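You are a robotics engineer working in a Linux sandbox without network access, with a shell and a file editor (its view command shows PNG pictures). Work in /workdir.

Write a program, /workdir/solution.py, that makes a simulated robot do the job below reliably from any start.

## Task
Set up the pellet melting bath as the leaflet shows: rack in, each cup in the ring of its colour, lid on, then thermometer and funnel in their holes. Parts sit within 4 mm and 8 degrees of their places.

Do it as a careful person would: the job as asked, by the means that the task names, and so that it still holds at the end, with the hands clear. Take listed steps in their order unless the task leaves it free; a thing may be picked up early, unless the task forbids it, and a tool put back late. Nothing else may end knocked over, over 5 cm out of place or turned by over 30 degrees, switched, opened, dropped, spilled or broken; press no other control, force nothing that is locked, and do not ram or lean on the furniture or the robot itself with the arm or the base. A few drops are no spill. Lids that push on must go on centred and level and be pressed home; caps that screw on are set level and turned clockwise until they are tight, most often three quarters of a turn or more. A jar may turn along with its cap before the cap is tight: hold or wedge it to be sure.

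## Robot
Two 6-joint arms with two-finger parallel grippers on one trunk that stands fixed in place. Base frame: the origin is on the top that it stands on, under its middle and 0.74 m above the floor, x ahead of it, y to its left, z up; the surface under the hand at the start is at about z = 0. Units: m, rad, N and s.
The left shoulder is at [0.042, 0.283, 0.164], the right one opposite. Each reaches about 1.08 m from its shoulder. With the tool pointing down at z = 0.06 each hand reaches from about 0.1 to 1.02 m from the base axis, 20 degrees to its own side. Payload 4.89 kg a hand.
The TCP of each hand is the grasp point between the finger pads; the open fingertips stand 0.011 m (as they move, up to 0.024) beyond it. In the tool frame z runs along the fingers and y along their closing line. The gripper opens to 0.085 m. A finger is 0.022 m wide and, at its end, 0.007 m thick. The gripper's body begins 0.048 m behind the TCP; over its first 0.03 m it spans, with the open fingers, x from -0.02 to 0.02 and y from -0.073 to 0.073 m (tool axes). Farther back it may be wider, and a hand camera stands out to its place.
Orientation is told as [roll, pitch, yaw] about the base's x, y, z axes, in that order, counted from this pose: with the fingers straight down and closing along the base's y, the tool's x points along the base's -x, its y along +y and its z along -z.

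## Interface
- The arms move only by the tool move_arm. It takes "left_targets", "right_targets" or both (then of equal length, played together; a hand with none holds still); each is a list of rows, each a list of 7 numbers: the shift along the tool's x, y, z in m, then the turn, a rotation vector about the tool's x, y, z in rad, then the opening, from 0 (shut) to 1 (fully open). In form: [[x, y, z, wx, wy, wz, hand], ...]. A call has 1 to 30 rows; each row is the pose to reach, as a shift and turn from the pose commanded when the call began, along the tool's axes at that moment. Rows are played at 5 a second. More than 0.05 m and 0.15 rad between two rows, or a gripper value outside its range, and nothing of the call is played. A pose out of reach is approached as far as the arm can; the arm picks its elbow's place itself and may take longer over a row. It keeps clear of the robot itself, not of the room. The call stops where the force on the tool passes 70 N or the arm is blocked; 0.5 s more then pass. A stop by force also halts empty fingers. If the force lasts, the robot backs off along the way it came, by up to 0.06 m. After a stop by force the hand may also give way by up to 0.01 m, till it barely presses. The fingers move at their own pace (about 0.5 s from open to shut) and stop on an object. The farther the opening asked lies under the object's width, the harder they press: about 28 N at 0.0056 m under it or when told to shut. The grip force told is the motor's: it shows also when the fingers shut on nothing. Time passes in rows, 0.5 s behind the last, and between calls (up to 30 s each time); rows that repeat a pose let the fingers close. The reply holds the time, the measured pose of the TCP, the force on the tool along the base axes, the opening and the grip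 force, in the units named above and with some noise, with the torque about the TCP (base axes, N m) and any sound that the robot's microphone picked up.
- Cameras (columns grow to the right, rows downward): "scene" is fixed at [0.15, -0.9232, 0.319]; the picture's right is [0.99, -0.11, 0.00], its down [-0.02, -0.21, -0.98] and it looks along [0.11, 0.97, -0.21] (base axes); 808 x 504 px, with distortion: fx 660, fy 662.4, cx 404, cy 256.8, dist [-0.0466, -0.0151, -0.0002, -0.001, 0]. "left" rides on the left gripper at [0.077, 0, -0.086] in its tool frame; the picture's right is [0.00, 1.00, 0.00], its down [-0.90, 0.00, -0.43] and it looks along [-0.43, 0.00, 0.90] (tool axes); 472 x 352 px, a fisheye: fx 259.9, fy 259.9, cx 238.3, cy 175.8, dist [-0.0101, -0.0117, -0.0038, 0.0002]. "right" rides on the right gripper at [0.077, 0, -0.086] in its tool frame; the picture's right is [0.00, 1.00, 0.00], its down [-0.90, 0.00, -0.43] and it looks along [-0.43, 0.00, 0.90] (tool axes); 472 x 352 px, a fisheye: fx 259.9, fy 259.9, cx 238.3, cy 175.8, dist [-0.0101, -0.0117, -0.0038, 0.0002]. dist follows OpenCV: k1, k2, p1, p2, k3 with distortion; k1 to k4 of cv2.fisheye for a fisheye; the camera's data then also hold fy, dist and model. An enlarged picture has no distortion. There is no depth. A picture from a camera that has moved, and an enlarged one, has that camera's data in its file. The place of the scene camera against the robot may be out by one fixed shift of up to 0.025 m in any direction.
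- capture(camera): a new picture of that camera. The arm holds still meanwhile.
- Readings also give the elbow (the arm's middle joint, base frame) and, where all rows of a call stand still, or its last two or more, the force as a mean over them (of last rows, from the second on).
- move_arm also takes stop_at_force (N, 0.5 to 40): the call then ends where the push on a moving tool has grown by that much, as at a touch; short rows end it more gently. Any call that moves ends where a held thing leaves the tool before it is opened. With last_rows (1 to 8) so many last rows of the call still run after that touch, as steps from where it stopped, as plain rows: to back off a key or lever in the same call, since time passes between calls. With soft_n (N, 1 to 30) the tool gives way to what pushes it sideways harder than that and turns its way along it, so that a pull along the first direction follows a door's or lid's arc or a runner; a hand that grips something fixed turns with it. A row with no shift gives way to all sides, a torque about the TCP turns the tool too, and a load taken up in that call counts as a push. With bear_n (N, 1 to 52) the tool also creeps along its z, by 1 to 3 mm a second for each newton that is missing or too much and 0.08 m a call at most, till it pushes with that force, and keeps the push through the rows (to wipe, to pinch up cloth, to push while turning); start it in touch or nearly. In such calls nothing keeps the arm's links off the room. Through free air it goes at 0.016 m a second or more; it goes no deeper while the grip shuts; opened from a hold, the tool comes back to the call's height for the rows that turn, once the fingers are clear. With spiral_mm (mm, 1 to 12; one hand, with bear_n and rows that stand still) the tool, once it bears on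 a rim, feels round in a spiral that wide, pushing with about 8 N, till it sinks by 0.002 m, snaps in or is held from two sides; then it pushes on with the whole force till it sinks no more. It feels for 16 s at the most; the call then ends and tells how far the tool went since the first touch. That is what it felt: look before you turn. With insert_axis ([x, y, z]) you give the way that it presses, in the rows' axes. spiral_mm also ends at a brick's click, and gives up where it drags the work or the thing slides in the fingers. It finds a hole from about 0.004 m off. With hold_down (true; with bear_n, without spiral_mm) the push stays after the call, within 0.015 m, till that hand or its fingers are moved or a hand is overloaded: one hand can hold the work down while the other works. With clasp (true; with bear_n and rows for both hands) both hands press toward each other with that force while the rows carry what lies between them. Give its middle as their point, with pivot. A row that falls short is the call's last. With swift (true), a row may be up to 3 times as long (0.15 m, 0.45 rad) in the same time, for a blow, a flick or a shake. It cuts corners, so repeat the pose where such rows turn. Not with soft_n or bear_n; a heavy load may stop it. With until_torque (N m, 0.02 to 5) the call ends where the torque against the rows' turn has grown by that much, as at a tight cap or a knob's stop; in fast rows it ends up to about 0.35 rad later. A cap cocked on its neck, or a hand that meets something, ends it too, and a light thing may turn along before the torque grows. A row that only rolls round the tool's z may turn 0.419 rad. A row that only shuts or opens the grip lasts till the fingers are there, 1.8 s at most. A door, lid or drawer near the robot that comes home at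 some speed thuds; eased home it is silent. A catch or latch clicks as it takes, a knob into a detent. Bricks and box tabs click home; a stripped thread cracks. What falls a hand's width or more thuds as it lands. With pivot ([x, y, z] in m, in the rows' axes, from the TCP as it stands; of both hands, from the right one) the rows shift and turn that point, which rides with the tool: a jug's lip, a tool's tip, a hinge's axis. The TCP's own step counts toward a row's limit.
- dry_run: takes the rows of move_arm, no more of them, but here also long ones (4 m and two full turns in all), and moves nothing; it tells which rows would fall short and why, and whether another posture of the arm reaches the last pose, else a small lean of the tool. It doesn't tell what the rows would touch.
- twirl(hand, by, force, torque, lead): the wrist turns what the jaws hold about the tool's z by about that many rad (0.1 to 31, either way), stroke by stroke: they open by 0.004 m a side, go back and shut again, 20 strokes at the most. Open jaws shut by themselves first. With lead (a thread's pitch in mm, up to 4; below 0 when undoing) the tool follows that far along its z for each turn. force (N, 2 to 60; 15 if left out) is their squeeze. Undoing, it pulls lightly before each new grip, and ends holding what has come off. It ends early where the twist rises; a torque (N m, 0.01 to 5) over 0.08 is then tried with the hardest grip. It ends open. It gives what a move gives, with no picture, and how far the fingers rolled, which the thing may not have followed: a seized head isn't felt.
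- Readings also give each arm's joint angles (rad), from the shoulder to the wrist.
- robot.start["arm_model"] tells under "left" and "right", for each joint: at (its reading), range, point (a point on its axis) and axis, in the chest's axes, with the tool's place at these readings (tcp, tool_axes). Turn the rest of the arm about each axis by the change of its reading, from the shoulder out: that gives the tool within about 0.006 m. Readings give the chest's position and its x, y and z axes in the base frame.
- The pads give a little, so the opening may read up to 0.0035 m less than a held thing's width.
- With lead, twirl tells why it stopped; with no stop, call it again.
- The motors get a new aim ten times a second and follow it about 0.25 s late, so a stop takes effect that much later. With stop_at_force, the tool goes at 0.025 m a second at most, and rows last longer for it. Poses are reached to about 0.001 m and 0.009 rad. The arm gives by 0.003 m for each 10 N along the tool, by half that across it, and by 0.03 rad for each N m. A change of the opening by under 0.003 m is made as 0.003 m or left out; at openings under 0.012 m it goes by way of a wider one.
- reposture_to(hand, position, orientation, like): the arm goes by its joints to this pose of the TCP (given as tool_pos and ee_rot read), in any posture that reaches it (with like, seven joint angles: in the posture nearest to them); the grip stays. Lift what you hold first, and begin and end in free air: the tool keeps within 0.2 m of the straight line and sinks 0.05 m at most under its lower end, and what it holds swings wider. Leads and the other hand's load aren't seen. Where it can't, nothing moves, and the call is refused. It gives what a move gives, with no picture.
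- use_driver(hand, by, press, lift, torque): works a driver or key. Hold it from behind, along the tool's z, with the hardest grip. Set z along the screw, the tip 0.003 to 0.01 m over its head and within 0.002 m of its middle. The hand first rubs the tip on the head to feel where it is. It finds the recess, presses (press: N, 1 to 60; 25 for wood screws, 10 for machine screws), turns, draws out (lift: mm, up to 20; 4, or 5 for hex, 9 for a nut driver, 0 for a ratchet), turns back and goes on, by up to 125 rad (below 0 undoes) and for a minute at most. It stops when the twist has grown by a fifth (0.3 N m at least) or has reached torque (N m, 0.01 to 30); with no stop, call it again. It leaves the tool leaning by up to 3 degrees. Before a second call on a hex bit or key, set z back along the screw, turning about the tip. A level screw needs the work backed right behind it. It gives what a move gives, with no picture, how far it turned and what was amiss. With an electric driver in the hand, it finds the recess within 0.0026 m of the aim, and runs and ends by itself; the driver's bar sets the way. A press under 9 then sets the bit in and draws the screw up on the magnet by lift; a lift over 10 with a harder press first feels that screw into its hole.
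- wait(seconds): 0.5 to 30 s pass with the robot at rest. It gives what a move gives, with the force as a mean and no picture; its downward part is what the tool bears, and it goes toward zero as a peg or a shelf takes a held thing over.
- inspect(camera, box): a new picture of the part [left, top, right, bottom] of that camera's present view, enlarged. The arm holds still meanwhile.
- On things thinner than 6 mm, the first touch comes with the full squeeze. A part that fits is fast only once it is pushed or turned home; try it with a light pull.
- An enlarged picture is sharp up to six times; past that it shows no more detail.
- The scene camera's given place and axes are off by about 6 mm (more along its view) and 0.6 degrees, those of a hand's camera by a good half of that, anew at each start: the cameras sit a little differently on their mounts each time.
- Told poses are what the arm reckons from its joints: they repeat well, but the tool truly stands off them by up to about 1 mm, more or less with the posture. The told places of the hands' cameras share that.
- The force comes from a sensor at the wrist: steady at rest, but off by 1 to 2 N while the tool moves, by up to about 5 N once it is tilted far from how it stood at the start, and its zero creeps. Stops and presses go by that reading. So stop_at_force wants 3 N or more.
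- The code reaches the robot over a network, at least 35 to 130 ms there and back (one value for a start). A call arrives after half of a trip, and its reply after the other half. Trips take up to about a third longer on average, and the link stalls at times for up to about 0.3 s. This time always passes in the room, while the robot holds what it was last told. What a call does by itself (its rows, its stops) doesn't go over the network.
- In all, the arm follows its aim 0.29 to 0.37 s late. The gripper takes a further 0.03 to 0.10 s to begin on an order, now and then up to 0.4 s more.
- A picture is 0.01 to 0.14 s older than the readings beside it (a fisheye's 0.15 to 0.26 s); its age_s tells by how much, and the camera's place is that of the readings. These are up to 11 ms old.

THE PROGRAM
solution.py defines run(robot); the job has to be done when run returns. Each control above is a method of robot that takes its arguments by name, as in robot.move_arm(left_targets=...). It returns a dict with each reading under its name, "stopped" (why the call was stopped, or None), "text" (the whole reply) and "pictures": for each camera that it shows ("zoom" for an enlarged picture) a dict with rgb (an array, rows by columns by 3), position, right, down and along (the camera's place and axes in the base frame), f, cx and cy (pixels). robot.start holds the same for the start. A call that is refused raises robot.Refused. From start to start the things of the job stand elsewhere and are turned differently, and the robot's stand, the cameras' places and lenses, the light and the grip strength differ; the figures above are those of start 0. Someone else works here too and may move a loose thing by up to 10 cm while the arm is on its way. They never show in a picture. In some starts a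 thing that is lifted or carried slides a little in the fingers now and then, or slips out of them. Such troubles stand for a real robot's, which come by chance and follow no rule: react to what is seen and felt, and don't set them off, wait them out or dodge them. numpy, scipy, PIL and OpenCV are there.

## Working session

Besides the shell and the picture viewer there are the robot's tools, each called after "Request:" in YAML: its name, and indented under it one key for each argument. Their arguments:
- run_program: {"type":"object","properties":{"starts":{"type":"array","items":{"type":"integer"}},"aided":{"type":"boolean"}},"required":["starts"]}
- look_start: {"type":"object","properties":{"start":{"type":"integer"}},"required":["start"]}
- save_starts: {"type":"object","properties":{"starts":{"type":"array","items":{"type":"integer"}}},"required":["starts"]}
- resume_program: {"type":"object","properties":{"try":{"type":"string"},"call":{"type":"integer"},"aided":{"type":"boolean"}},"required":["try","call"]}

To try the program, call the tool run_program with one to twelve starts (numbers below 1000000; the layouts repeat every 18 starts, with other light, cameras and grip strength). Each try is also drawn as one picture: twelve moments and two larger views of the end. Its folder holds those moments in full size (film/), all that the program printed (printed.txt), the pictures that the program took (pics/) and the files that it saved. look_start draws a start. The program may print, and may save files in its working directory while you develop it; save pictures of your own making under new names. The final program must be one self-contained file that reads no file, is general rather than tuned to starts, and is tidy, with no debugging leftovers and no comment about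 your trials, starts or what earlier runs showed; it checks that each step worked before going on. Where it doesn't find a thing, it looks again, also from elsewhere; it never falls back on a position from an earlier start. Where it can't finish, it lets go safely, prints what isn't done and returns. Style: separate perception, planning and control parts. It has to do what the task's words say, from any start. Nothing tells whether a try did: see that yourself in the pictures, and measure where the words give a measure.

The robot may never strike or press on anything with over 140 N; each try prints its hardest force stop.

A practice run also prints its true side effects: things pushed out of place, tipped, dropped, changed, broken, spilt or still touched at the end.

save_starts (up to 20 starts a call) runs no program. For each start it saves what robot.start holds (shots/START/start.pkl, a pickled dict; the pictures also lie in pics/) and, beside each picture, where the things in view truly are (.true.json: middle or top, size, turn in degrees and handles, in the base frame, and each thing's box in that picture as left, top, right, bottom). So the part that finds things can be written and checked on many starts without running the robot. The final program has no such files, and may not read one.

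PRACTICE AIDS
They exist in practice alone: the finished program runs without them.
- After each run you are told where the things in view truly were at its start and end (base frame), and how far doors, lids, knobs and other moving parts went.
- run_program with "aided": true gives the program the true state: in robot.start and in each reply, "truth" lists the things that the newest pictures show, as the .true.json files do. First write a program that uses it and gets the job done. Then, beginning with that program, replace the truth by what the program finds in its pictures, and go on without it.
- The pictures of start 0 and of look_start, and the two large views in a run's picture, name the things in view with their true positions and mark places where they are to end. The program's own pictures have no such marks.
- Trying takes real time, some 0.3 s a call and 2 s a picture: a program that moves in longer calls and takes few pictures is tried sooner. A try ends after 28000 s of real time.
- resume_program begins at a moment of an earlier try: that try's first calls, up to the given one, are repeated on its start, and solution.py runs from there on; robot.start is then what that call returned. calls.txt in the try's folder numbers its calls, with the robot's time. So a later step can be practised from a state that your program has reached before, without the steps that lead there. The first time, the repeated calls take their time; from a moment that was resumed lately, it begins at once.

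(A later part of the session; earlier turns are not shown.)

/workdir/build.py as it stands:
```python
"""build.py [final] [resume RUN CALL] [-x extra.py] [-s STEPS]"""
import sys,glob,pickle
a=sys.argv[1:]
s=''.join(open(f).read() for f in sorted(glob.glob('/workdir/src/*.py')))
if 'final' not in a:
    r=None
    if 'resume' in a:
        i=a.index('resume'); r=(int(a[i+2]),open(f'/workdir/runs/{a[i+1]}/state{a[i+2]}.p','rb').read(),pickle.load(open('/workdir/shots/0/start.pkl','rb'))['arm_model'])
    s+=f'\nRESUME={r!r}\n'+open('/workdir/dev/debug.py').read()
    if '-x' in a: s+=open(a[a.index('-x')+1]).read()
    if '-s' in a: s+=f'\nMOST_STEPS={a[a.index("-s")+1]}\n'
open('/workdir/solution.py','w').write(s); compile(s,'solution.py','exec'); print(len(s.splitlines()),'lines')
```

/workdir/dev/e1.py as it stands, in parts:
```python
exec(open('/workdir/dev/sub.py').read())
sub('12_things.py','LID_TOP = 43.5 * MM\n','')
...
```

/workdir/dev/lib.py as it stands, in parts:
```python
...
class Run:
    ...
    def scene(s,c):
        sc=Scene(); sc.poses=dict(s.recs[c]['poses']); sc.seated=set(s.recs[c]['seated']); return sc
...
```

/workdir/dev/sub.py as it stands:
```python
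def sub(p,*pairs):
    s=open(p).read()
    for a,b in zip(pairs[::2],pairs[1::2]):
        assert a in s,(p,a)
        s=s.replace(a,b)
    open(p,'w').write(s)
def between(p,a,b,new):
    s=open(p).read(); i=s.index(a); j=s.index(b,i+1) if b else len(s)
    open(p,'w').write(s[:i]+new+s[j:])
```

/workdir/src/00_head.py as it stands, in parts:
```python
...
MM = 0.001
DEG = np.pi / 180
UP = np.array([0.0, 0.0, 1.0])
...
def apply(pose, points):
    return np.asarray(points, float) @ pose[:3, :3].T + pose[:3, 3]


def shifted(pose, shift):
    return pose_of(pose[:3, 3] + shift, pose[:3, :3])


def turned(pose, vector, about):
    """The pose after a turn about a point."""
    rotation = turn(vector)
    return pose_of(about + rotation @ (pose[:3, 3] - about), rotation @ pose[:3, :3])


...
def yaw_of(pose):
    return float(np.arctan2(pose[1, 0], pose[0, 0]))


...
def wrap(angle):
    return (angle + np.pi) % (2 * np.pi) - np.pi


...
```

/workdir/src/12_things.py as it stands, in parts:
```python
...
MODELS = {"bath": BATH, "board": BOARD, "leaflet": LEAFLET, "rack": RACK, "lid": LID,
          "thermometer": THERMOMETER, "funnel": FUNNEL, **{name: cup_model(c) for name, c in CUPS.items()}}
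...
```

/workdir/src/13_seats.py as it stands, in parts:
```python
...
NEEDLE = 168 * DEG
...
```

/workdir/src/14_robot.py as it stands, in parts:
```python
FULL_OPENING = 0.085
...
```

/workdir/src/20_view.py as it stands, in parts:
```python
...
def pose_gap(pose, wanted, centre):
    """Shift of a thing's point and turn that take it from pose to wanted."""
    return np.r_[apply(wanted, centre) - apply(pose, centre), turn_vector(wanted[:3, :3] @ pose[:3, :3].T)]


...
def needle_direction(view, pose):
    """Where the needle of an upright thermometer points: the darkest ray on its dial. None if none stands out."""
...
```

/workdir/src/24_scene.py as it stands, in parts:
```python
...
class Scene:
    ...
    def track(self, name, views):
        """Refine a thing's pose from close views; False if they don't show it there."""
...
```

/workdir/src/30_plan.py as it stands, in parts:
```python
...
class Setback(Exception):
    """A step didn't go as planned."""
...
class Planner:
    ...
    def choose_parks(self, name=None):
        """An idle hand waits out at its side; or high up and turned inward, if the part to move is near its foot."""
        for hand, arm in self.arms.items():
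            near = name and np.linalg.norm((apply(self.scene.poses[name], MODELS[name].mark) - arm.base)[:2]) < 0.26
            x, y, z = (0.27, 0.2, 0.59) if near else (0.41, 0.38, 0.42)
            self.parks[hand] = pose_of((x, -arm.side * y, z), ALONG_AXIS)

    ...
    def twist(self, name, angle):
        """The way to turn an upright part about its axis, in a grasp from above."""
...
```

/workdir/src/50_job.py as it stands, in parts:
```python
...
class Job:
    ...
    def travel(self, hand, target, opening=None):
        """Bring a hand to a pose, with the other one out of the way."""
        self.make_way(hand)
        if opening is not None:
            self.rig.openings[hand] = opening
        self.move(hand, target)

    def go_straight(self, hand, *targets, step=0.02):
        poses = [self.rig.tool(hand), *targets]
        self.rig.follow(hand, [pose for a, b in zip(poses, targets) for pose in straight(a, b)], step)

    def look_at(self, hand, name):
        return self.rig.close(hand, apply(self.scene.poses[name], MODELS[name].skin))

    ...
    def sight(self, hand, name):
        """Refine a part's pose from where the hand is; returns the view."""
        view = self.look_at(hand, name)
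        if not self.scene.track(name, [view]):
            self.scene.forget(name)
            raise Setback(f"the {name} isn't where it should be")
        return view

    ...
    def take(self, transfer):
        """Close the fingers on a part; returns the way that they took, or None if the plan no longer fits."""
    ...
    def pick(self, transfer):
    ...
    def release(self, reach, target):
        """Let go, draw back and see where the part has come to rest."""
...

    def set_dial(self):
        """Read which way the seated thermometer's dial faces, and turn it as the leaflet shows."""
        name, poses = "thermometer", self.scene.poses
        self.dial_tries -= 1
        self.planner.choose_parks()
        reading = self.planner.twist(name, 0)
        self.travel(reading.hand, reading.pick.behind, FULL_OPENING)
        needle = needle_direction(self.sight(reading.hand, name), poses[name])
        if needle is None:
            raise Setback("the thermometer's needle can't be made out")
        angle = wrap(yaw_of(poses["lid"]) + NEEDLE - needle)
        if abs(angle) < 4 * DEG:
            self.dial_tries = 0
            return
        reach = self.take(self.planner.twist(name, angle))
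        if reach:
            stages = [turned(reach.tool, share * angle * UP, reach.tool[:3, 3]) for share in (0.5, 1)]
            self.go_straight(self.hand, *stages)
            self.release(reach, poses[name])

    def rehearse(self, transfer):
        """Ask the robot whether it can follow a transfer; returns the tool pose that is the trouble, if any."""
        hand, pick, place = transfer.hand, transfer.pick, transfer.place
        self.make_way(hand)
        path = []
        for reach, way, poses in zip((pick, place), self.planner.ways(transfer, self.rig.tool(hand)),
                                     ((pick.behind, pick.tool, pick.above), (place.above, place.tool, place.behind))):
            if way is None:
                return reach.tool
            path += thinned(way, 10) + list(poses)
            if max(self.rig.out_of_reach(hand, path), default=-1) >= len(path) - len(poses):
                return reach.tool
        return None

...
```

```bash
cd /workdir && grep -n "" runs/025_start129/moves.txt | awk -F: '{print $2}' | awk '$1>=249 && $1<=290' | cut -c1-220
```

```text
251 left rows=27 g=30.0 {} -> [0.3349, -0.0223, 0.2099] [-0.023, -0.777, -0.494] w=0.0373 gf=32.1 F=[-1.5, 0.8, 0.7] None 
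254 left rows=6 g=30.0 {} -> [0.3357, -0.0235, 0.204] [-0.023, -0.775, -0.485] w=0.0373 gf=31.5 F=[-1.4, 1.0, 0.3] None 
256 left rows=6 g=30.0 {} -> [0.3357, -0.0235, 0.204] [-0.022, -0.777, -0.485] w=0.0373 gf=31.5 F=[-1.2, 0.8, 0.6] None 
257 left rows=16 g=30.0 {'stop_at_force'
258 left rows=16 g=30.0 {'stop_at_force'
259 left rows=2 g=48.0 {} -> [0.3361, -0.0239, 0.1309] [-0.022, -0.777, -0.485] w=0.0479 gf=0.2 F=[-1.6, 0.1, 0.2] None 
260 left rows=9 g=48.0 {} -> [0.2933, 0.0004, 0.1809] [-0.022, -0.777, -0.485] w=0.0479 gf=0.1 F=[-1.7, 0.5, 0.5] None 
261 left rows=2 g=85.0 {} -> [0.2934, 0.0005, 0.1809] [-0.023, -0.777, -0.494] w=0.0851 gf=0.0 F=[-1.7, 0.3, -0.1] None 
265 left rows=19 g=85.0 {} -> [0.4077, 0.3795, 0.4222] [0.007, 0.001, 0.003] w=0.0851 gf=0.1 F=[-0.1, 1.0, 0.4] None 
267 right rows=16 g=85.0 {} -> [0.3467, -0.0317, 0.2025] [0.003, 0.0, 0.0] w=0.0851 gf=0.1 F=[0.4, -0.6, -0.5] None 
270 right rows=11 g=56.0 {} -> [0.3486, -0.0297, 0.2027] [0.002, 0.001, 0.635] w=0.0561 gf=0.0 F=[0.1, 0.3, 0.2] None 
273 right rows=7 g=56.0 {} -> [0.3484, -0.03, 0.1667] [-0.005, -0.002, 0.636] w=0.0561 gf=0.1 F=[0.3, -0.2, 0.1] None 
275 right rows=6 g=56.0 {} -> [0.3484, -0.0302, 0.1622] [0.002, 0.002, 0.635] w=0.0561 gf=0.0 F=[0.3, -0.2, -0.2] None 
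276 right rows=7 g=56.0 {'stop_at_force'
277 right rows=2 g=30.0 {} -> [0.3487, -0.0299, 0.1319] [0.0, 0.004, 0.627] w=0.0373 gf=32.2 F=[-0.1, 0.1, 2.9] None 
278 right rows=17 g=30.0 {} -> [0.349, -0.0303, 0.1319] [0.0, 0.0, -0.642] w=0.0373 gf=32.1 F=[0.1, 0.0, 3.1] None 
279 right rows=2 g=56.0 {} -> [0.3489, -0.0303, 0.1311] [0.0, 0.0, -0.642] w=0.0561 gf=0.1 F=[0.1, 0.4, -0.1] None 
280 right rows=9 g=56.0 {} -> [0.3487, -0.0307, 0.2011] [0.0, 0.0, -0.642] w=0.0561 gf=0.1 F=[0.6, 0.4, -0.2] None 
281 right rows=2 g=85.0 {} -> [0.3487, -0.0306, 0.2011] [0.0, 0.0, -0.642] w=0.0848 gf=0.0 F=[0.5, 0.4, 0.0] None 
285 right rows=11 g=85.0 {} -> [0.348, -0.0301, 0.202] [0.002, 0.002, 0.007] w=0.0848 gf=0.0 F=[0.3, 0.6, 0.2] None 
290 right rows=15 g=72.0 {} -> [0.2385, 0.0987, 0.1873] [-0.002, 0.003, 1.042] w=0.0719 gf=0.2 F=[0.7, 0.2, -0.2] None 
```

```bash
cd /workdir && cat src/00_head.py && cp -r src src_bak25
```

```text
"""Set up the pellet melting bath: rack, four cups, lid, thermometer, funnel.

The file has five parts:
  models      the shapes of the things and of the robot
  perception  finds things in the hand cameras' pictures by fitting their outlines
  planning    chooses grasps, viewpoints and paths that keep clear of everything
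  control     moves the arms and carries out picks and placements
  job         the order of the steps, with a check after each of them

Poses are 4 x 4 matrices in the base frame; lengths are in metres.
"""
import re
from collections import namedtuple
from contextlib import suppress
from functools import cache
from itertools import chain, combinations, product

import cv2
import numpy as np
from scipy import ndimage
from scipy.spatial.transform import Rotation

MM = 0.001
DEG = np.pi / 180
UP = np.array([0.0, 0.0, 1.0])
HANDS = ("left", "right")


def other_hand(hand):
    return HANDS[1 - HANDS.index(hand)]


def unit(v):
    v = np.asarray(v, float)
    return v / np.maximum(np.linalg.norm(v, axis=-1, keepdims=True), 1e-12)


def turn(vector):
    return Rotation.from_rotvec(vector).as_matrix()


def turn_vector(matrix):
    return Rotation.from_matrix(matrix).as_rotvec()


def pose_of(position=(0, 0, 0), axes=np.eye(3)):
    pose = np.eye(4)
    pose[:3, :3], pose[:3, 3] = axes, position
    return pose


def level_pose(position, yaw=0.0):
    return pose_of(position, turn(yaw * UP))


def inverse(pose):
    return pose_of(-pose[:3, :3].T @ pose[:3, 3], pose[:3, :3].T)


def apply(pose, points):
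    return np.asarray(points, float) @ pose[:3, :3].T + pose[:3, 3]


def shifted(pose, shift):
    return pose_of(pose[:3, 3] + shift, pose[:3, :3])


def turned(pose, vector, about):
    """The pose after a turn about a point."""
    rotation = turn(vector)
    return pose_of(about + rotation @ (pose[:3, 3] - about), rotation @ pose[:3, :3])


def blend(a, b, share):
    """The pose at a share of the way from a to b."""
    rotation = turn(share * turn_vector(a[:3, :3].T @ b[:3, :3]))
    return pose_of(a[:3, 3] + share * (b - a)[:3, 3], a[:3, :3] @ rotation)


def swing(a, b):
    """Rotation vector of the shortest turn from direction a to direction b."""
    axis = np.cross(a, b)
    if np.linalg.norm(axis) < 1e-9:
        axis = np.cross(a, (0.6, 0.64, 0.48))
    return unit(axis) * angle_between(a, b)


def angle_between(a, b):
    return float(np.arctan2(np.linalg.norm(np.cross(a, b)), np.dot(a, b)))


def heading(angle):
    return np.array([np.cos(angle), np.sin(angle), 0.0])


def yaw_of(pose):
    return float(np.arctan2(pose[1, 0], pose[0, 0]))


def tilt_of(pose):
    return angle_between(pose[:3, 2], UP)


def wrap(angle):
    return (angle + np.pi) % (2 * np.pi) - np.pi


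def grid_of(*axes):
    return np.stack(np.meshgrid(*axes, indexing="ij"), -1)


def span(limit, step):
    """From -limit to limit millimetres, in metres."""
    return np.arange(-limit, limit + step / 2, step) * MM


def tool_axes(roll, pitch, yaw):
    """The tool's axes for an orientation as the robot tells it."""
    return Rotation.from_euler("xyz", (roll, pitch, yaw)).as_matrix() @ np.diag([-1.0, 1.0, -1.0])
```

```bash
cd /workdir && grep -n "def pose_gap" -A6 src/*.py && python - <<'E'
exec(open('/workdir/dev/sub.py').read())
p='/workdir/src/50_job.py'
s=open(p).read()
a=s.index('    def set_dial(self):'); b=s.index('    def rehearse(self')
s=s[:a]+'''    def set_dial(self):
        """See how the seated thermometer stands; turn its dial as the leaflet shows, and centre it in its hole."""
        name, poses = "thermometer", self.scene.poses
        self.dial_tries -= 1
        self.planner.choose_parks()
        reading = self.planner.twist(name, 0)
        self.travel(reading.hand, reading.pick.behind, FULL_OPENING)
        needle = needle_direction(self.sight(reading.hand, name), poses[name])
        if needle is None:
            raise Setback("the thermometer's needle can't be made out")
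        self.scene.track("lid", [self.look_at(reading.hand, "lid")])
        goal, angle = self.scene.goal(name), wrap(yaw_of(poses["lid"]) + NEEDLE - needle)
        shift = (apply(goal, MODELS[name].mark) - apply(poses[name], MODELS[name].mark)) * (1, 1, 0)
        if abs(angle) < 4 * DEG and np.linalg.norm(shift) < 2 * MM:
            self.dial_tries = 0
            return
        reach = self.take(self.planner.twist(name, angle))
        if reach:
            centred = shifted(reach.tool, shift)
            self.go_straight(self.hand, *(turned(centred, share * angle * UP, centred[:3, 3]) for share in (0.5, 1)))
            self.release(reach, goal)

'''+s[b:]
open(p,'w').write(s)
E
python build.py resume 025_start129 263
```

```text
src/20_view.py:227:def pose_gap(pose, wanted, centre):
src/20_view.py-228-    """Shift of a thing's point and turn that take it from pose to wanted."""
src/20_view.py-229-    return np.r_[apply(wanted, centre) - apply(pose, centre), turn_vector(wanted[:3, :3] @ pose[:3, :3].T)]
src/20_view.py-230-
src/20_view.py-231-
src/20_view.py-232-def stepped(pose, step, centre):
src/20_view.py-233-    return shifted(turned(pose, step[3:6], apply(pose, centre)), step[:3])
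2320 lines
```

Request:
resume_program:
  try: "025_start129"
  call: 263
  aided: true

```text
start 129: the program ran to its end; ended at 488 s after 55 calls; force stops 0; side effects: none; picture: runs/026_start129/film.png
truly, at the start (base frame, m): cup rack middle [0.35, 0.13, 0.043], turned -90.0 degrees; white pellet cup middle [0.233, -0.438, 0.039], turned 108.0 degrees; brown pellet cup middle [0.206, -0.022, 0.039], turned 81.0 degrees; yellow pellet cup middle [0.211, -0.097, 0.039], turned -117.0 degrees; black pellet cup middle [0.23, -0.305, 0.039], turned 53.0 degrees; bath lid middle [0.346, -0.35, 0.042], turned -90.0 degrees; dial thermometer middle [0.285, 0.247, 0.016], turned -66.0 degrees; filling funnel middle [0.238, 0.1, 0.068], turned -90.0 degrees; bath leaflet middle [0.534, -0.091, 0.133], turned -91.0 degrees; melting bath middle [0.346, -0.105, 0.033], turned -90.0 degrees; bath board middle [0.31, -0.105, 0.04], turned -90.0 degrees
truly, at the end (base frame, m): bath lid middle [0.347, -0.105, 0.083], turned -90.0 degrees; dial thermometer middle [0.347, -0.029, 0.076], turned -92.0 degrees; filling funnel middle [0.347, -0.181, 0.082], turned -135.0 degrees; red-jointed horn segment middle [0.413, -0.531, 0.026], turned -109.0 degrees; red-jointed horn segment middle [0.324, -0.569, 0.027], turned -62.0 degrees
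The bath is set up.
```

```bash
cd /workdir && cat runs/026_start129/log.txt | head -30; python - <<'E'
p='/workdir/src/50_job.py'
s=open(p).read()
s=s.replace("shift = (apply(goal, MODELS[name].mark) - apply(poses[name], MODELS[name].mark)) * (1, 1, 0)","shift = pose_gap(poses[name], goal, MODELS[name].mark)[:3] * (1, 1, 0)")
open(p,'w').write(s)
E
cat dev/x_rack.py; grep -E "rack|lower" runs/025_start131/log.txt | head -20
```

```text
[0|0|0] Sat Jan  2 09:07:23 2027
[270|0|10]  track thermometer True 0.93 err=[ 0.  -0.5 -0.6] tilt 0.2/0
[270|1|10]  needle -17.0 true -18.0
[271|1|11]  track lid True 0.83 err=[-0.5 -0.6 -1.1] tilt 0.2/0 dyaw 0.1
[274|1|14]  track thermometer True 0.95 err=[ 0.2 -0.1 -1.1] tilt 0.2/0
[274|1|14]  judge thermometer True [1.9 0. ]
[277|1|17]  track thermometer True 0.89 err=[ 0.3 -0.1 -1.1] tilt 0.2/0
[285|1|37]  track thermometer True 0.96 err=[-0.3 -0.6 -1.4] tilt 0.2/0
[285|1|37]  judge thermometer True [0.7 0. ]
[289|2|41]  track thermometer True 0.95 err=[-0.  -0.3 -1.3] tilt 0.2/0
[289|2|41]  needle -91.0 true -92.0
[290|2|42]  track lid True 0.83 err=[-0.2 -0.7 -1.4] tilt 0.1/0 dyaw 0.1
[290|4|43] PLAN funnel right final w=50 lean=0 open=72 cost=0.27 (0.18,0.00)
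[295|4|48]  track funnel True 0.74 err=[ 0.6 -0.3 -1.1] tilt 0.0/0
[298|4|51]  track funnel True 0.74 err=[ 0.6 -0.  -1.2] tilt 0.0/0
[303|4|62]  held funnel 0.45 change [ 0.4  0.2 -0. ] [ 0.   0.2 -0. ] err=[ 1.  -0.8 -1.1] tilt 0.2/0
[306|5|70]  held funnel 0.56 change [-0.6 -0.1 -0.6] [ 0. -0. -0.] err=[ 0.5 -0.4 -0.3] tilt 0.2/0
[307|5|72]  track lid True 0.82 err=[ 0.2 -0.9 -1.1] tilt 0.1/0 dyaw 0.0
[309|5|75]  held funnel 0.56 change [ 0.3 -0.   0.2] [ 0.1  0.  -0. ] err=[ 1.  -0.7 -0.9] tilt 0.2/0
[311|6|87]  lower: -0.6 mm left [0.7, 0.6, 0.6] True
[315|6|92]  track funnel True 0.78 err=[ 0.7 -0.7 -0.8] tilt 0.1/0
[315|6|92]  judge funnel True [0.9 0. ]
[318|6|95] The bath is set up.
[318|6|95] END 488.1

def _ins(self,tool,spiral):
    h=self.hand; T=lambda:_D.truth.get('cup rack',{})
    for dx,dy in ((0,0),(1.5,0),(-1.5,0),(0,1.5),(0,-1.5)):
        base=shifted(tool,(dx*MM,dy*MM,0)); self.go_straight(h,shifted(base,0.022*UP)); out=[]
        for z in range(18,-1,-2):
            self.rig.play(h,[shifted(base,z*MM*UP)]*3); r=self.rig.readings
            out.append(f"{z}:{(self.rig.tool(h)-base)[:3,3]/MM}{np.array(r[h+'_contact_force'])}")
            if r[h+'_contact_force'][2]>8: break
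        _say('PROBE',dx,dy,' '.join(out).replace('  ',' '))
        self.go_straight(h,shifted(base,0.05*UP)); self.look_at_load(2)
        tool=self.planner.placing(self.transfer,self.scene.goal('rack'),self.held).tool
    raise SystemExit
Job.insert=_ins
[44|14|116]  search rack [0.81] err=[-0.4 -0.3 -1.4] tilt 3.8/3 dyaw 0.6
[52|16|136]  study rack True err=[ 0.1 -0.7 -1.3] tilt 3.6/3 dyaw 0.6
[52|16|136]  found rack [376.7 179.7   3.8] err=[ 0.1 -0.7 -1.3] tilt 3.6/3 dyaw 0.6
[58|26|167] PLAN rack left final w=14 lean=0 open=36 cost=0.52 (0.05,0.26)
[63|26|179]  track rack True 0.84 err=[ 0.1 -0.7 -1.1] tilt 3.5/3 dyaw 0.6
[66|26|183]  track rack True 0.83 err=[-0.1 -0.6 -1.5] tilt 3.4/3 dyaw 0.6
[71|26|195]  held rack 0.78 change [-0.4 -0.6  0.1] [ 0.  -0.1  0. ] err=[-0.6 -0.5 -1.1] tilt 3.6/4 dyaw 0.6
[75|27|208]  held rack 0.78 change [-0.2 -0.2 -0.2] [ 0. -0. -0.] err=[-0.1  0.1 -0.9] tilt 0.3/0 dyaw 0.1
[75|27|208]  track bath True 0.95 err=[ 0.   0.6 -0.8] tilt 0.1/0 dyaw 0.1
[77|27|213]  held rack 0.80 change [ 0.3  0.3 -0.1] [-0.1  0.1 -0. ] err=[ 0.   0.5 -0.7] tilt 0.4/0 dyaw 0.1
[79|27|223]  lower: 5.8 mm left [2.6, -2.8, 0.3] True
[83|28|232]  held rack 0.79 change [0.9 0.1 0. ] [ 0.2 -5.9 -0.1] err=[ 0.1  0.1 -1.4] tilt 6.0/6 dyaw 0.3
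[83|28|232]  track bath True 0.95 err=[-0.1  0.6 -0.9] tilt 0.1/0 dyaw 0.1
[85|28|237]  held rack 0.81 change [ 0.1  0.2 -0.1] [-0.  -0.  -0.1] err=[ 0.1 -0.1 -0.9] tilt 0.2/0 dyaw -0.0
[87|28|248]  lower: 6.7 mm left [2.0, -1.3, -2.6] True
[91|29|257]  held rack 0.81 change [ 0.5 -0.4  0.2] [-0.3 -3.8  0.2] err=[ 0.1  0.5 -1.3] tilt 4.0/4 dyaw -0.2
[91|30|257]  track bath True 0.95 err=[ 0.2  0.8 -0.9] tilt 0.1/0 dyaw 0.2
[93|30|263]  held rack 0.81 change [ 0.5  0.3 -0.1] [-0.  0.  0.] err=[ 0.4  0.2 -0.6] tilt 0.3/0 dyaw 0.3
[95|30|273]  lower: -0.1 mm left [0.2, -0.7, 0.7] True
[99|30|279]  track rack True 0.81 err=[-0.5  0.3 -1.1] tilt 0.1/0 dyaw 0.3
```

```bash
cd /workdir && python build.py resume 025_start131 58 -x dev/x_rack.py && sed -n 1,169p src/12_things.py
```

```text
2334 lines

# An upright prism with rounded corners, hollow if it has a wall.
Solid = namedtuple("Solid", "pose half corner wall")


def block(centre, half, corner=0, wall=0, axes=np.eye(3)):
    """A solid from measures in millimetres."""
    return Solid(pose_of(np.multiply(centre, MM), axes), np.multiply(half, MM), corner * MM, wall * MM)


def rod(radius, bottom, top, x=0, y=0):
    return block((x, y, (bottom + top) / 2), (radius, radius, (top - bottom) / 2), radius)


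def placed(solids, pose):
    return [solid._replace(pose=pose @ solid.pose) for solid in solids]


class Obstacles:
    """Solids, stacked so that many points can be measured against them at once."""

    def __init__(self, solids):
        self.poses, self.halves, self.corners, self.walls = (np.array(field, float) for field in zip(*solids))

    def distances(self, points, among=slice(None)):
        """Signed distances of the points, one row for each solid."""
        poses, corner, wall = self.poses[among], self.corners[among, None], self.walls[among, None]
        local = np.abs((points - poses[:, None, :3, 3]) @ poses[:, :3, :3]) - self.halves[among, None]
        x, y, z = local[..., 0] + corner, local[..., 1] + corner, local[..., 2]
        side = np.hypot(np.maximum(x, 0), np.maximum(y, 0)) + np.minimum(np.maximum(x, y), 0) - corner
        side = np.where(wall > 0, np.abs(side + wall / 2) - wall / 2, side)
        return np.hypot(np.maximum(side, 0), np.maximum(z, 0)) + np.minimum(np.maximum(side, z), 0)

    def clearances(self, points, limit=0.05):
        """How far each point is from the nearest solid, up to a limit."""
        points = np.atleast_2d(points)
        centre = (points.min(0) + points.max(0)) / 2
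        near = self.distances(centre)[:, 0] < np.linalg.norm(points - centre, axis=1).max() + limit
        return self.distances(points, near).min(0, initial=limit)

    def hide(self, points, eye):
        """Which of the points are hidden from the eye."""
        hidden = np.zeros(len(points), bool)
        centre = points.mean(0)
        shares = np.linspace(0, 1, 20)[:, None]
        spreads = np.linalg.norm(points - centre, axis=1).max() * (1 - shares[:, 0]) + 15 * MM
        near = (self.distances(centre + shares * (eye - centre)) < spreads).any(1)
        if not near.any():
            return hidden
        lengths, gone = np.linalg.norm(eye - points, axis=1), np.full(len(points), 3 * MM)
        for least in np.linspace(1.5, 5, 24) * MM:
            going = ~hidden & (gone < lengths)
            if going.any():
                along = points[going] + (gone / lengths)[going, None] * (eye - points[going])
                gaps = self.distances(along, near).min(0, initial=1.0)
                hidden[going] = gaps < -0.3 * MM
                gone[going] += np.maximum(gaps, least)
        return hidden


def skin_of(solids):
    """Points on the surfaces of solids."""
    points = []
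    for solid in solids:
        x, y, z = solid.half
        rim = (circle((0, 0, 0), x, "plain", 16) if solid.corner >= max(x, y)
               else rounded_box((0, 0, 0), x, y, solid.corner, "plain", 20 * MM)).points
        points += [apply(solid.pose, rim + height * UP) for height in np.linspace(-z, z, 2 + int(z / 8 / MM))]
    return np.vstack(points)


class Model:
    """A thing's shape in its own frame: z up from its foot, x along its length.

    mark is the patch of paint that it is looked for by: paint, height of its middle, radius.
    A round thing is the same at every turn about z; a filled one shows pellets at its top.
    """

    def __init__(self, solids, edges=(), lathe=None, mark=None, round_=False, filled=False):
        self.solids, self.edges, self.lathe, self.round, self.filled = solids, edges, lathe, round_, filled
        self.body, self.skin = Obstacles(solids), skin_of(solids)
        self.paint, height, radius = mark or ("plain", 0, 0)
        self.mark, self.mark_radius = height * MM * UP, radius * MM

    def outline(self, eye):
        """Its edges as seen from eye. The fixed ones lie on faces that look up; faint ones need a steep view."""
        facing = [edge for edge in self.edges if not self.round
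                  or unit(eye - edge.points[0])[2] > (0.3 if edge.paint[0] == PAINT_INDEX["plain"] else 0.03)]
        return joined(*facing, *([self.lathe.silhouette(eye)] if self.lathe else []))


def at(x=0, y=0, z=0):
    return np.array([x, y, z]) * MM


TABLE = block((500, 0, -50), (900, 1500, 50))
BOARD_TOP = 9 * MM
BOARD = Model(
    [block((0, -36, -4.5), (360, 110, 4.5)), block((-252.5, -108, 35), (66.5, 16, 35), 5)],
    [rounded_box(at(0, -36), 360 * MM, 110 * MM, 1 * MM, "wood", 20 * MM),
     rounded_box(at(-252.5, -108, 70), 66.4 * MM, 16 * MM, 5 * MM, "plain")])
# In the board's frame: the wall behind it; beyond its right end another kit's board, with the space
# over its far part and its leaflet to keep out of.
WALL = block((0, 430, 500), (1500, 50, 520))
NEXT_BOARD = block((692, -17, -4.5), (300, 130, 4.5))
NEXT_KIT = [block((770, -17, 35), (250, 130, 35)), block((720, 250, 130), (300, 140, 140))]

BATH = Model(
    [block((0, 0, 24), (98, 64, 24), 26, 4), block((0, 0, 3.5), (98, 64, 3.5), 26)],
    [rounded_box(at(z=48), 93.9 * MM, 59.9 * MM, 22.2 * MM, "green"),
     rounded_box(at(z=48), 97.85 * MM, 63.85 * MM, 26.2 * MM, "white")],
    mark=("green", 30, 55))

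LEAFLET = Model(
    [block((0, -19, 132), (210, 153, 3), axes=turn((60.3 * DEG, 0, 0))), block((0, 60, 100), (210, 38, 100))],
    [line(at(-210, -96, 1), at(210, -96, 1), (0, -1, -1), "white", 8 * MM)]
    + [line(at(s * 210, -96, 1), at(s * 210, 55, 265), (s, 0, 0), "white", 12 * MM) for s in (-1, 1)])

# The thermometer's end is at -x, the funnel's at +x, as the leaflet shows them from left to right.
RINGS = {"yellow": at(-36, 27), "black": at(36, 27), "white": at(-36, -27), "brown": at(36, -27)}
RING_PAINTS = {"yellow": "wood", "black": "plain", "white": "plain", "brown": "plain"}
RACK_PLATE = 29.5 * MM
RACK = Model(
    [block((0, 0, 28), (91, 57, 1.5), 19), rod(7, 29, 68)]
    + [rod(3, 0, 27, x, y) for x, y in product((-78, 78), (-44, 44))],
    [circle(RINGS[colour] + RACK_PLATE * UP, 25.65 * MM, paint, 28) for colour, paint in RING_PAINTS.items()]
    + [circle(at(-76, 0, 29.5), 5.75 * MM, "plain", 14), circle(at(76, 0, 29.5), 9.25 * MM, "plain", 18),
       rounded_box(at(z=29.5), 91 * MM, 56.9 * MM, 19.2 * MM, "plain", 12 * MM)],
    Lathe((0, 29.5, None), (7, 29.5, "red"), (7, 66.5, "red"), (5.5, 68, "red"), (0, 68, None)),
    mark=("red", 54, 9))

HOLES = {"thermometer": at(-76, 0, 43.5), "funnel": at(76, 0, 43.5)}
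LID = Model(
    [block((0, 0, 26), (98, 64, 17.5), 26), block((0, 0, 5), (103, 69, 5), 31), rod(11, 43, 65)],
    [circle(HOLES["thermometer"], 11.2 * MM, "orange"), circle(HOLES["thermometer"], 5.3 * MM, "orange", 16, True),
     circle(HOLES["funnel"], 14.8 * MM, "blue"), circle(HOLES["funnel"], 8.9 * MM, "blue", 16, True),
     rounded_box(at(z=43.5), 97 * MM, 63 * MM, 25.4 * MM, "white", 12 * MM)],
    Lathe((0, 43.5, None), (11, 43.5, "green"), (11, 64, "green"), (10, 65, "green"), (0, 65, None)),
    mark=("green", 58, 12))

STEM_WIDTH = 4.25 * MM
THERMOMETER = Model(
    [rod(2.2, 0, 66), rod(8, 66, 86), rod(19, 86, 97)],
    [circle(at(z=97), 17.3 * MM, "white", 40), circle(at(z=97.5), 1.8 * MM, "plain", 10)],
    lathe=Lathe((0, 0, None), (1.1, 0.6, "plain"), (2.1, 2.4, "plain"), (2.1, 4.3, "steel"), (2.1, 66, "orange"),
                (8, 66, "orange"), (8, 86, "orange"), (17, 86, "orange"), (19, 88, "orange"),
                (19, 95.5, "orange"), (17.5, 97, "white"), (0, 97, None)),
    mark=("orange", 87, 15), round_=True)

FUNNEL = Model(
    [rod(6, 0, 58), rod(14, 58, 66), rod(21, 66, 75), rod(25, 75, 94)],
    [circle(at(z=94), 23.6 * MM, "plain", 28, hole=True)],
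    lathe=Lathe((0, 0, "blue"), (5.2, 0, "blue"), (6.1, 3.5, "blue"), (6.1, 58, "blue"), (12, 58, "blue"),
                (12, 61, "blue"), (25, 80, "blue"), (25, 94, "blue"), (0, 94, None)),
    mark=("blue", 83, 23), round_=True)


def cup_model(colour):
    paint = "pale" if colour == "white" else colour
    return Model([rod(19, 0, 60)], [circle(at(z=60), 17.6 * MM, "plain", 20, hole=True)],
                 lathe=Lathe((0, 0, paint), (16, 0, paint), (19, 4.5, paint), (19, 60, paint), (0, 60, None)),
                 mark=(colour, 32, 22), round_=True, filled=True)


CUPS = {f"{colour} cup": colour for colour in RINGS}
MODELS = {"bath": BATH, "board": BOARD, "leaflet": LEAFLET, "rack": RACK, "lid": LID,
          "thermometer": THERMOMETER, "funnel": FUNNEL, **{name: cup_model(c) for name, c in CUPS.items()}}
PARTS = ["rack", *CUPS, "lid", "thermometer", "funnel"]
```

Request:
resume_program:
  try: "025_start131"
  call: 58
  aided: true

```text
start 131: the program ran to its end; ended at 853 s after 1235 calls; force stops 0; side effects: none; picture: runs/027_start131/film.png
truly, at the start (base frame, m): cup rack middle [0.378, 0.182, 0.039], turned 49.0 degrees; white pellet cup middle [0.217, -0.4, 0.039], turned -85.0 degrees; brown pellet cup middle [0.234, -0.092, 0.039], turned -15.0 degrees; yellow pellet cup middle [0.223, -0.253, 0.039], turned 48.0 degrees; black pellet cup middle [0.235, -0.19, 0.039], turned -90.0 degrees; bath lid middle [0.346, -0.35, 0.042], turned -90.0 degrees; dial thermometer middle [0.208, 0.229, 0.015], turned -166.0 degrees; filling funnel middle [0.238, 0.1, 0.068], turned -90.0 degrees; bath leaflet middle [0.616, -0.154, 0.133], turned -91.0 degrees; melting bath middle [0.346, -0.105, 0.033], turned -90.0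 degrees
truly, at the end (base frame, m): cup rack middle [0.352, -0.105, 0.056], turned -90.0 degrees; white pellet cup middle [0.217, -0.4, 0.039], turned -85.0 degrees; brown pellet cup middle [0.234, -0.092, 0.039], turned -15.0 degrees; yellow pellet cup middle [0.223, -0.253, 0.039], turned 48.0 degrees; black pellet cup middle [0.235, -0.19, 0.039], turned -90.0 degrees; bath lid middle [0.346, -0.35, 0.042], turned -90.0 degrees; dial thermometer middle [0.21, 0.229, 0.015], turned -167.0 degrees; filling funnel middle [0.238, 0.1, 0.068], turned -90.0 degrees; red-jointed horn segment middle [0.413, -0.531, 0.026], turned -109.0 degrees; red-jointed horn segment middle [0.324, -0.569, 0.027], turned -62.0 degrees
Setback: the left arm didn't get through: it fell short
Setback: the left hand finds no clear way
Setback: the rack isn't where it should be
Not in place: rack, yellow cup, black cup, white cup, brown cup, lid, thermometer, funnel
```

```bash
cd /workdir && cut -c1-900 runs/027_start131/log.txt | head -50
```

```text
[0|0|0] Sat Jan  2 09:10:58 2027
[60|2|5] PLAN rack left final w=14 lean=0 open=36 cost=0.52 (0.05,0.26)
[65|2|12]  track rack True 0.84 err=[ 0.4 -0.8 -1.3] tilt 3.5/3 dyaw 0.6
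[68|2|15]  track rack True 0.84 err=[ 0.1 -0.7 -1.4] tilt 3.5/3 dyaw 0.6
[73|3|26]  held rack 0.79 change [-0.3  0.3  0. ] [-0. -0.  0.] err=[-0.5  0.1 -1.3] tilt 3.6/4 dyaw 0.6
[77|3|35]  held rack 0.78 change [ 0.  -0.  -0.1] [-0. -0.  0.] err=[-0.1 -0.1 -1.2] tilt 0.3/0 dyaw -0.3
[77|3|35]  track bath True 0.93 err=[-0.   0.4 -0.7] tilt 0.1/0 dyaw 0.0
[79|3|39]  held rack 0.80 change [ 0.1 -0.2 -0.3] [-0.1  0.1  0. ] err=[-0.5  0.5 -1.2] tilt 0.3/0 dyaw 0.2
[91|3|58] PROBE 0 0 18:[-0.1 -0.1 17.7][-0.3 0.3 -0.9] 16:[-0.1 -0. 16.2][-0.2 -0.2 -1.5] 14:[-0.1 -0. 13.7][-0.3 0.1 -0.6] 12:[-0.2 -0. 12.2][-0.1 -0.3 -0.9] 10:[ 0.4 -0.2 10.4][-0.8 -0.8 -0.8] 8:[ 0.3 -0.1 7.9][-0.1 -0.5 -0.8] 6:[-0.2 0.1 6. ][ 0.1 -0.5 -1. ] 4:[0. 0.3 3.9][-0.4 -0.4 -1.1] 2:[-0.5 -0.  2. ][-0.4 -0.9 -1.3] 0:[ 0.1 -0.  0.4][-0.6 -0.4 -0.6]
[93|4|61]  held rack 0.80 change [-0.1  0.2  0.3] [-0.1  0.   0.1] err=[ 0.   0.6 -0.4] tilt 0.2/0 dyaw -0.1
[103|4|79] PROBE 1.5 0 18:[ 0.5 0.1 17.8][-0.6 -0.5 -0.9] 16:[-0.3 0.4 16.4][-0.6 -0.4 -1.3] 14:[-0.3 0.2 14.2][-0.9 -0.4 0.1] 12:[-1. -0. 12.3][-3.6 1.2 1.5] 10:[-0.5 -0.2 10.6][-7.7 0.  2.5] 8:[-0.3 -0.3 7.8][-7.  1.  1.5] 6:[ 0.6 -0.5 6.3][-4.8 -1.  1.4] 4:[ 0.7 -0.6 5.8][-5.7 0.  5.9] 2:[ 0.8 -0.5 5.8][-5.4 -2.1 12.9]
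[104|4|82] Setback: the left arm didn't get through: it fell short
[106|6|90]    dry text left hand would fall short: row 24 (row 24: joint 6 at its end (1 is at the shoulder); short by 0.002 m and 0.367 rad; another posture of the arm reaches the last pose)
[106|6|90]    dry left [23] of 24
[107|7|90]    dry text left hand would fall short: row 24 (row 24: joint 6 at its end (1 is at the shoulder); short by 0.003 m and 0.349 rad; another posture of the arm reaches the last pose)
[107|7|90]    dry left [23] of 24
[108|7|91]    dry text left hand would fall short: row 23, 24 (row 23: joint 6 at its end (1 is at the shoulder); short by 0.002 m and 0.367 rad; another posture of the arm reaches the last pose)
[108|7|91]    dry left [22, 23] of 24
[109|7|91]    dry text left hand would fall short: row 23, 24 (row 23: joint 6 at its end (1 is at the shoulder); short by 0.002 m and 0.367 rad; another posture of the arm reaches the last pose)
[109|7|91]    dry left [22, 23] of 24
[110|7|92]    dry text left hand would fall short: row 22, 23, 24 (row 22: joint 6 at its end (1 is at the shoulder); short by 0.002 m and 0.367 rad; another posture of the arm reaches the last pose)
[110|7|92]    dry left [21, 22, 23] of 24
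[111|7|93]    dry text left hand would fall short: row 22, 23, 24 (row 22: joint 6 at its end (1 is at the shoulder); short by 0.004 m and 0.367 rad; another posture of the arm reaches the last pose)
[111|7|93]    dry left [21, 22, 23] of 24
[112|8|93]    dry text left hand would fall short: row 21, 22, 23, 24 (row 21: joint 6 at its end (1 is at the shoulder); short by 0.002 m and 0.367 rad; another posture of the arm reaches the last pose)
[112|8|93]    dry left [20, 21, 22, 23] of 24
[113|8|94]    dry text left hand would fall short: row 21, 22, 23, 24 (row 21: joint 6 at its end (1 is at the shoulder); short by 0.005 m and 0.349 rad; another posture of the arm reaches the last pose)
[113|8|94]    dry left [20, 21, 22, 23] of 24
[114|8|94]    dry text left hand would fall short: row 24 (row 24: joint 6 at its end (1 is at the shoulder); short by 0.003 m and 0.349 rad; another posture of the arm reaches the last pose)
[114|8|94]    dry left [23] of 24
[115|8|95]    dry text left hand would fall short: row 23, 24 (row 23: joint 6 at its end (1 is at the shoulder); short by 0.003 m and 0.349 rad; another posture of the arm reaches the last pose)
[115|8|95]    dry left [22, 23] of 24
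[116|8|96]    dry text left hand would fall short: row 23, 24 (row 23: joint 6 at its end (1 is at the shoulder); short by 0.002 m and 0.349 rad; another posture of the arm reaches the last pose)
[116|8|96]    dry left [22, 23] of 24
[117|9|96]    dry text left hand would fall short: row 23, 24 (row 23: joint 6 at its end (1 is at the shoulder); short by 0.003 m and 0.349 rad; another posture of the arm reaches the last pose)
[117|9|96]    dry left [22, 23] of 24
[118|9|97]    dry text left hand would fall short: row 22, 23, 24 (row 22: joint 6 at its end (1 is at the shoulder); short by 0.003 m and 0.349 rad; another posture of the arm reaches the last pose)
[118|9|97]    dry left [21, 22, 23] of 24
[119|9|97]    dry text left hand would fall short: row 22, 23, 24 (row 22: joint 6 at its end (1 is at the shoulder); short by 0.004 m and 0.349 rad; another posture of the arm reaches the last pose)
[119|9|97]    dry left [21, 22, 23] of 24
[120|9|98]    dry text left hand would fall short: row 21, 22, 23, 24 (row 21: joint 6 at its end (1 is at the shoulder); short by 0.003 m and 0.349 rad; another posture of the arm reaches the last pose)
[120|9|98]    dry left [20, 21, 22, 23] of 24
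[121|9|98]    dry text left hand would fall short: row 21, 22, 23, 24 (row 21: joint 6 at its end (1 is at the shoulder); short by 0.004 m and 0.349 rad; another posture of the arm reaches the last pose)
[121|9|98]    dry left [20, 21, 22, 23] of 24
[122|10|99]    dry text left hand would fall short: row 24 (row 24: joint 6 at its end (1 is at the shoulder); short by 0.003 m and 0.349 rad; another posture of the arm reaches the last pose)
[122|10|99]    dry left [23] of 24
[123|10|99]    dry text left hand would fall short: row 23, 24 (row 23: joint 6 at its end (1 is at the shoulder); short by 0.003 m and 0.349 rad; another posture of the arm reaches the last pose)
[123|10|99]    dry left [22, 23] of 24
[124|10|100]    dry text left hand would fall short: row 23, 24 (row 23: joint 6 at its end (1 is at the shoulder); short by 0.002 m and 0.349 rad; another posture of the arm reaches the last pose)
[124|10|100]    dry left [22, 23] of 24
```

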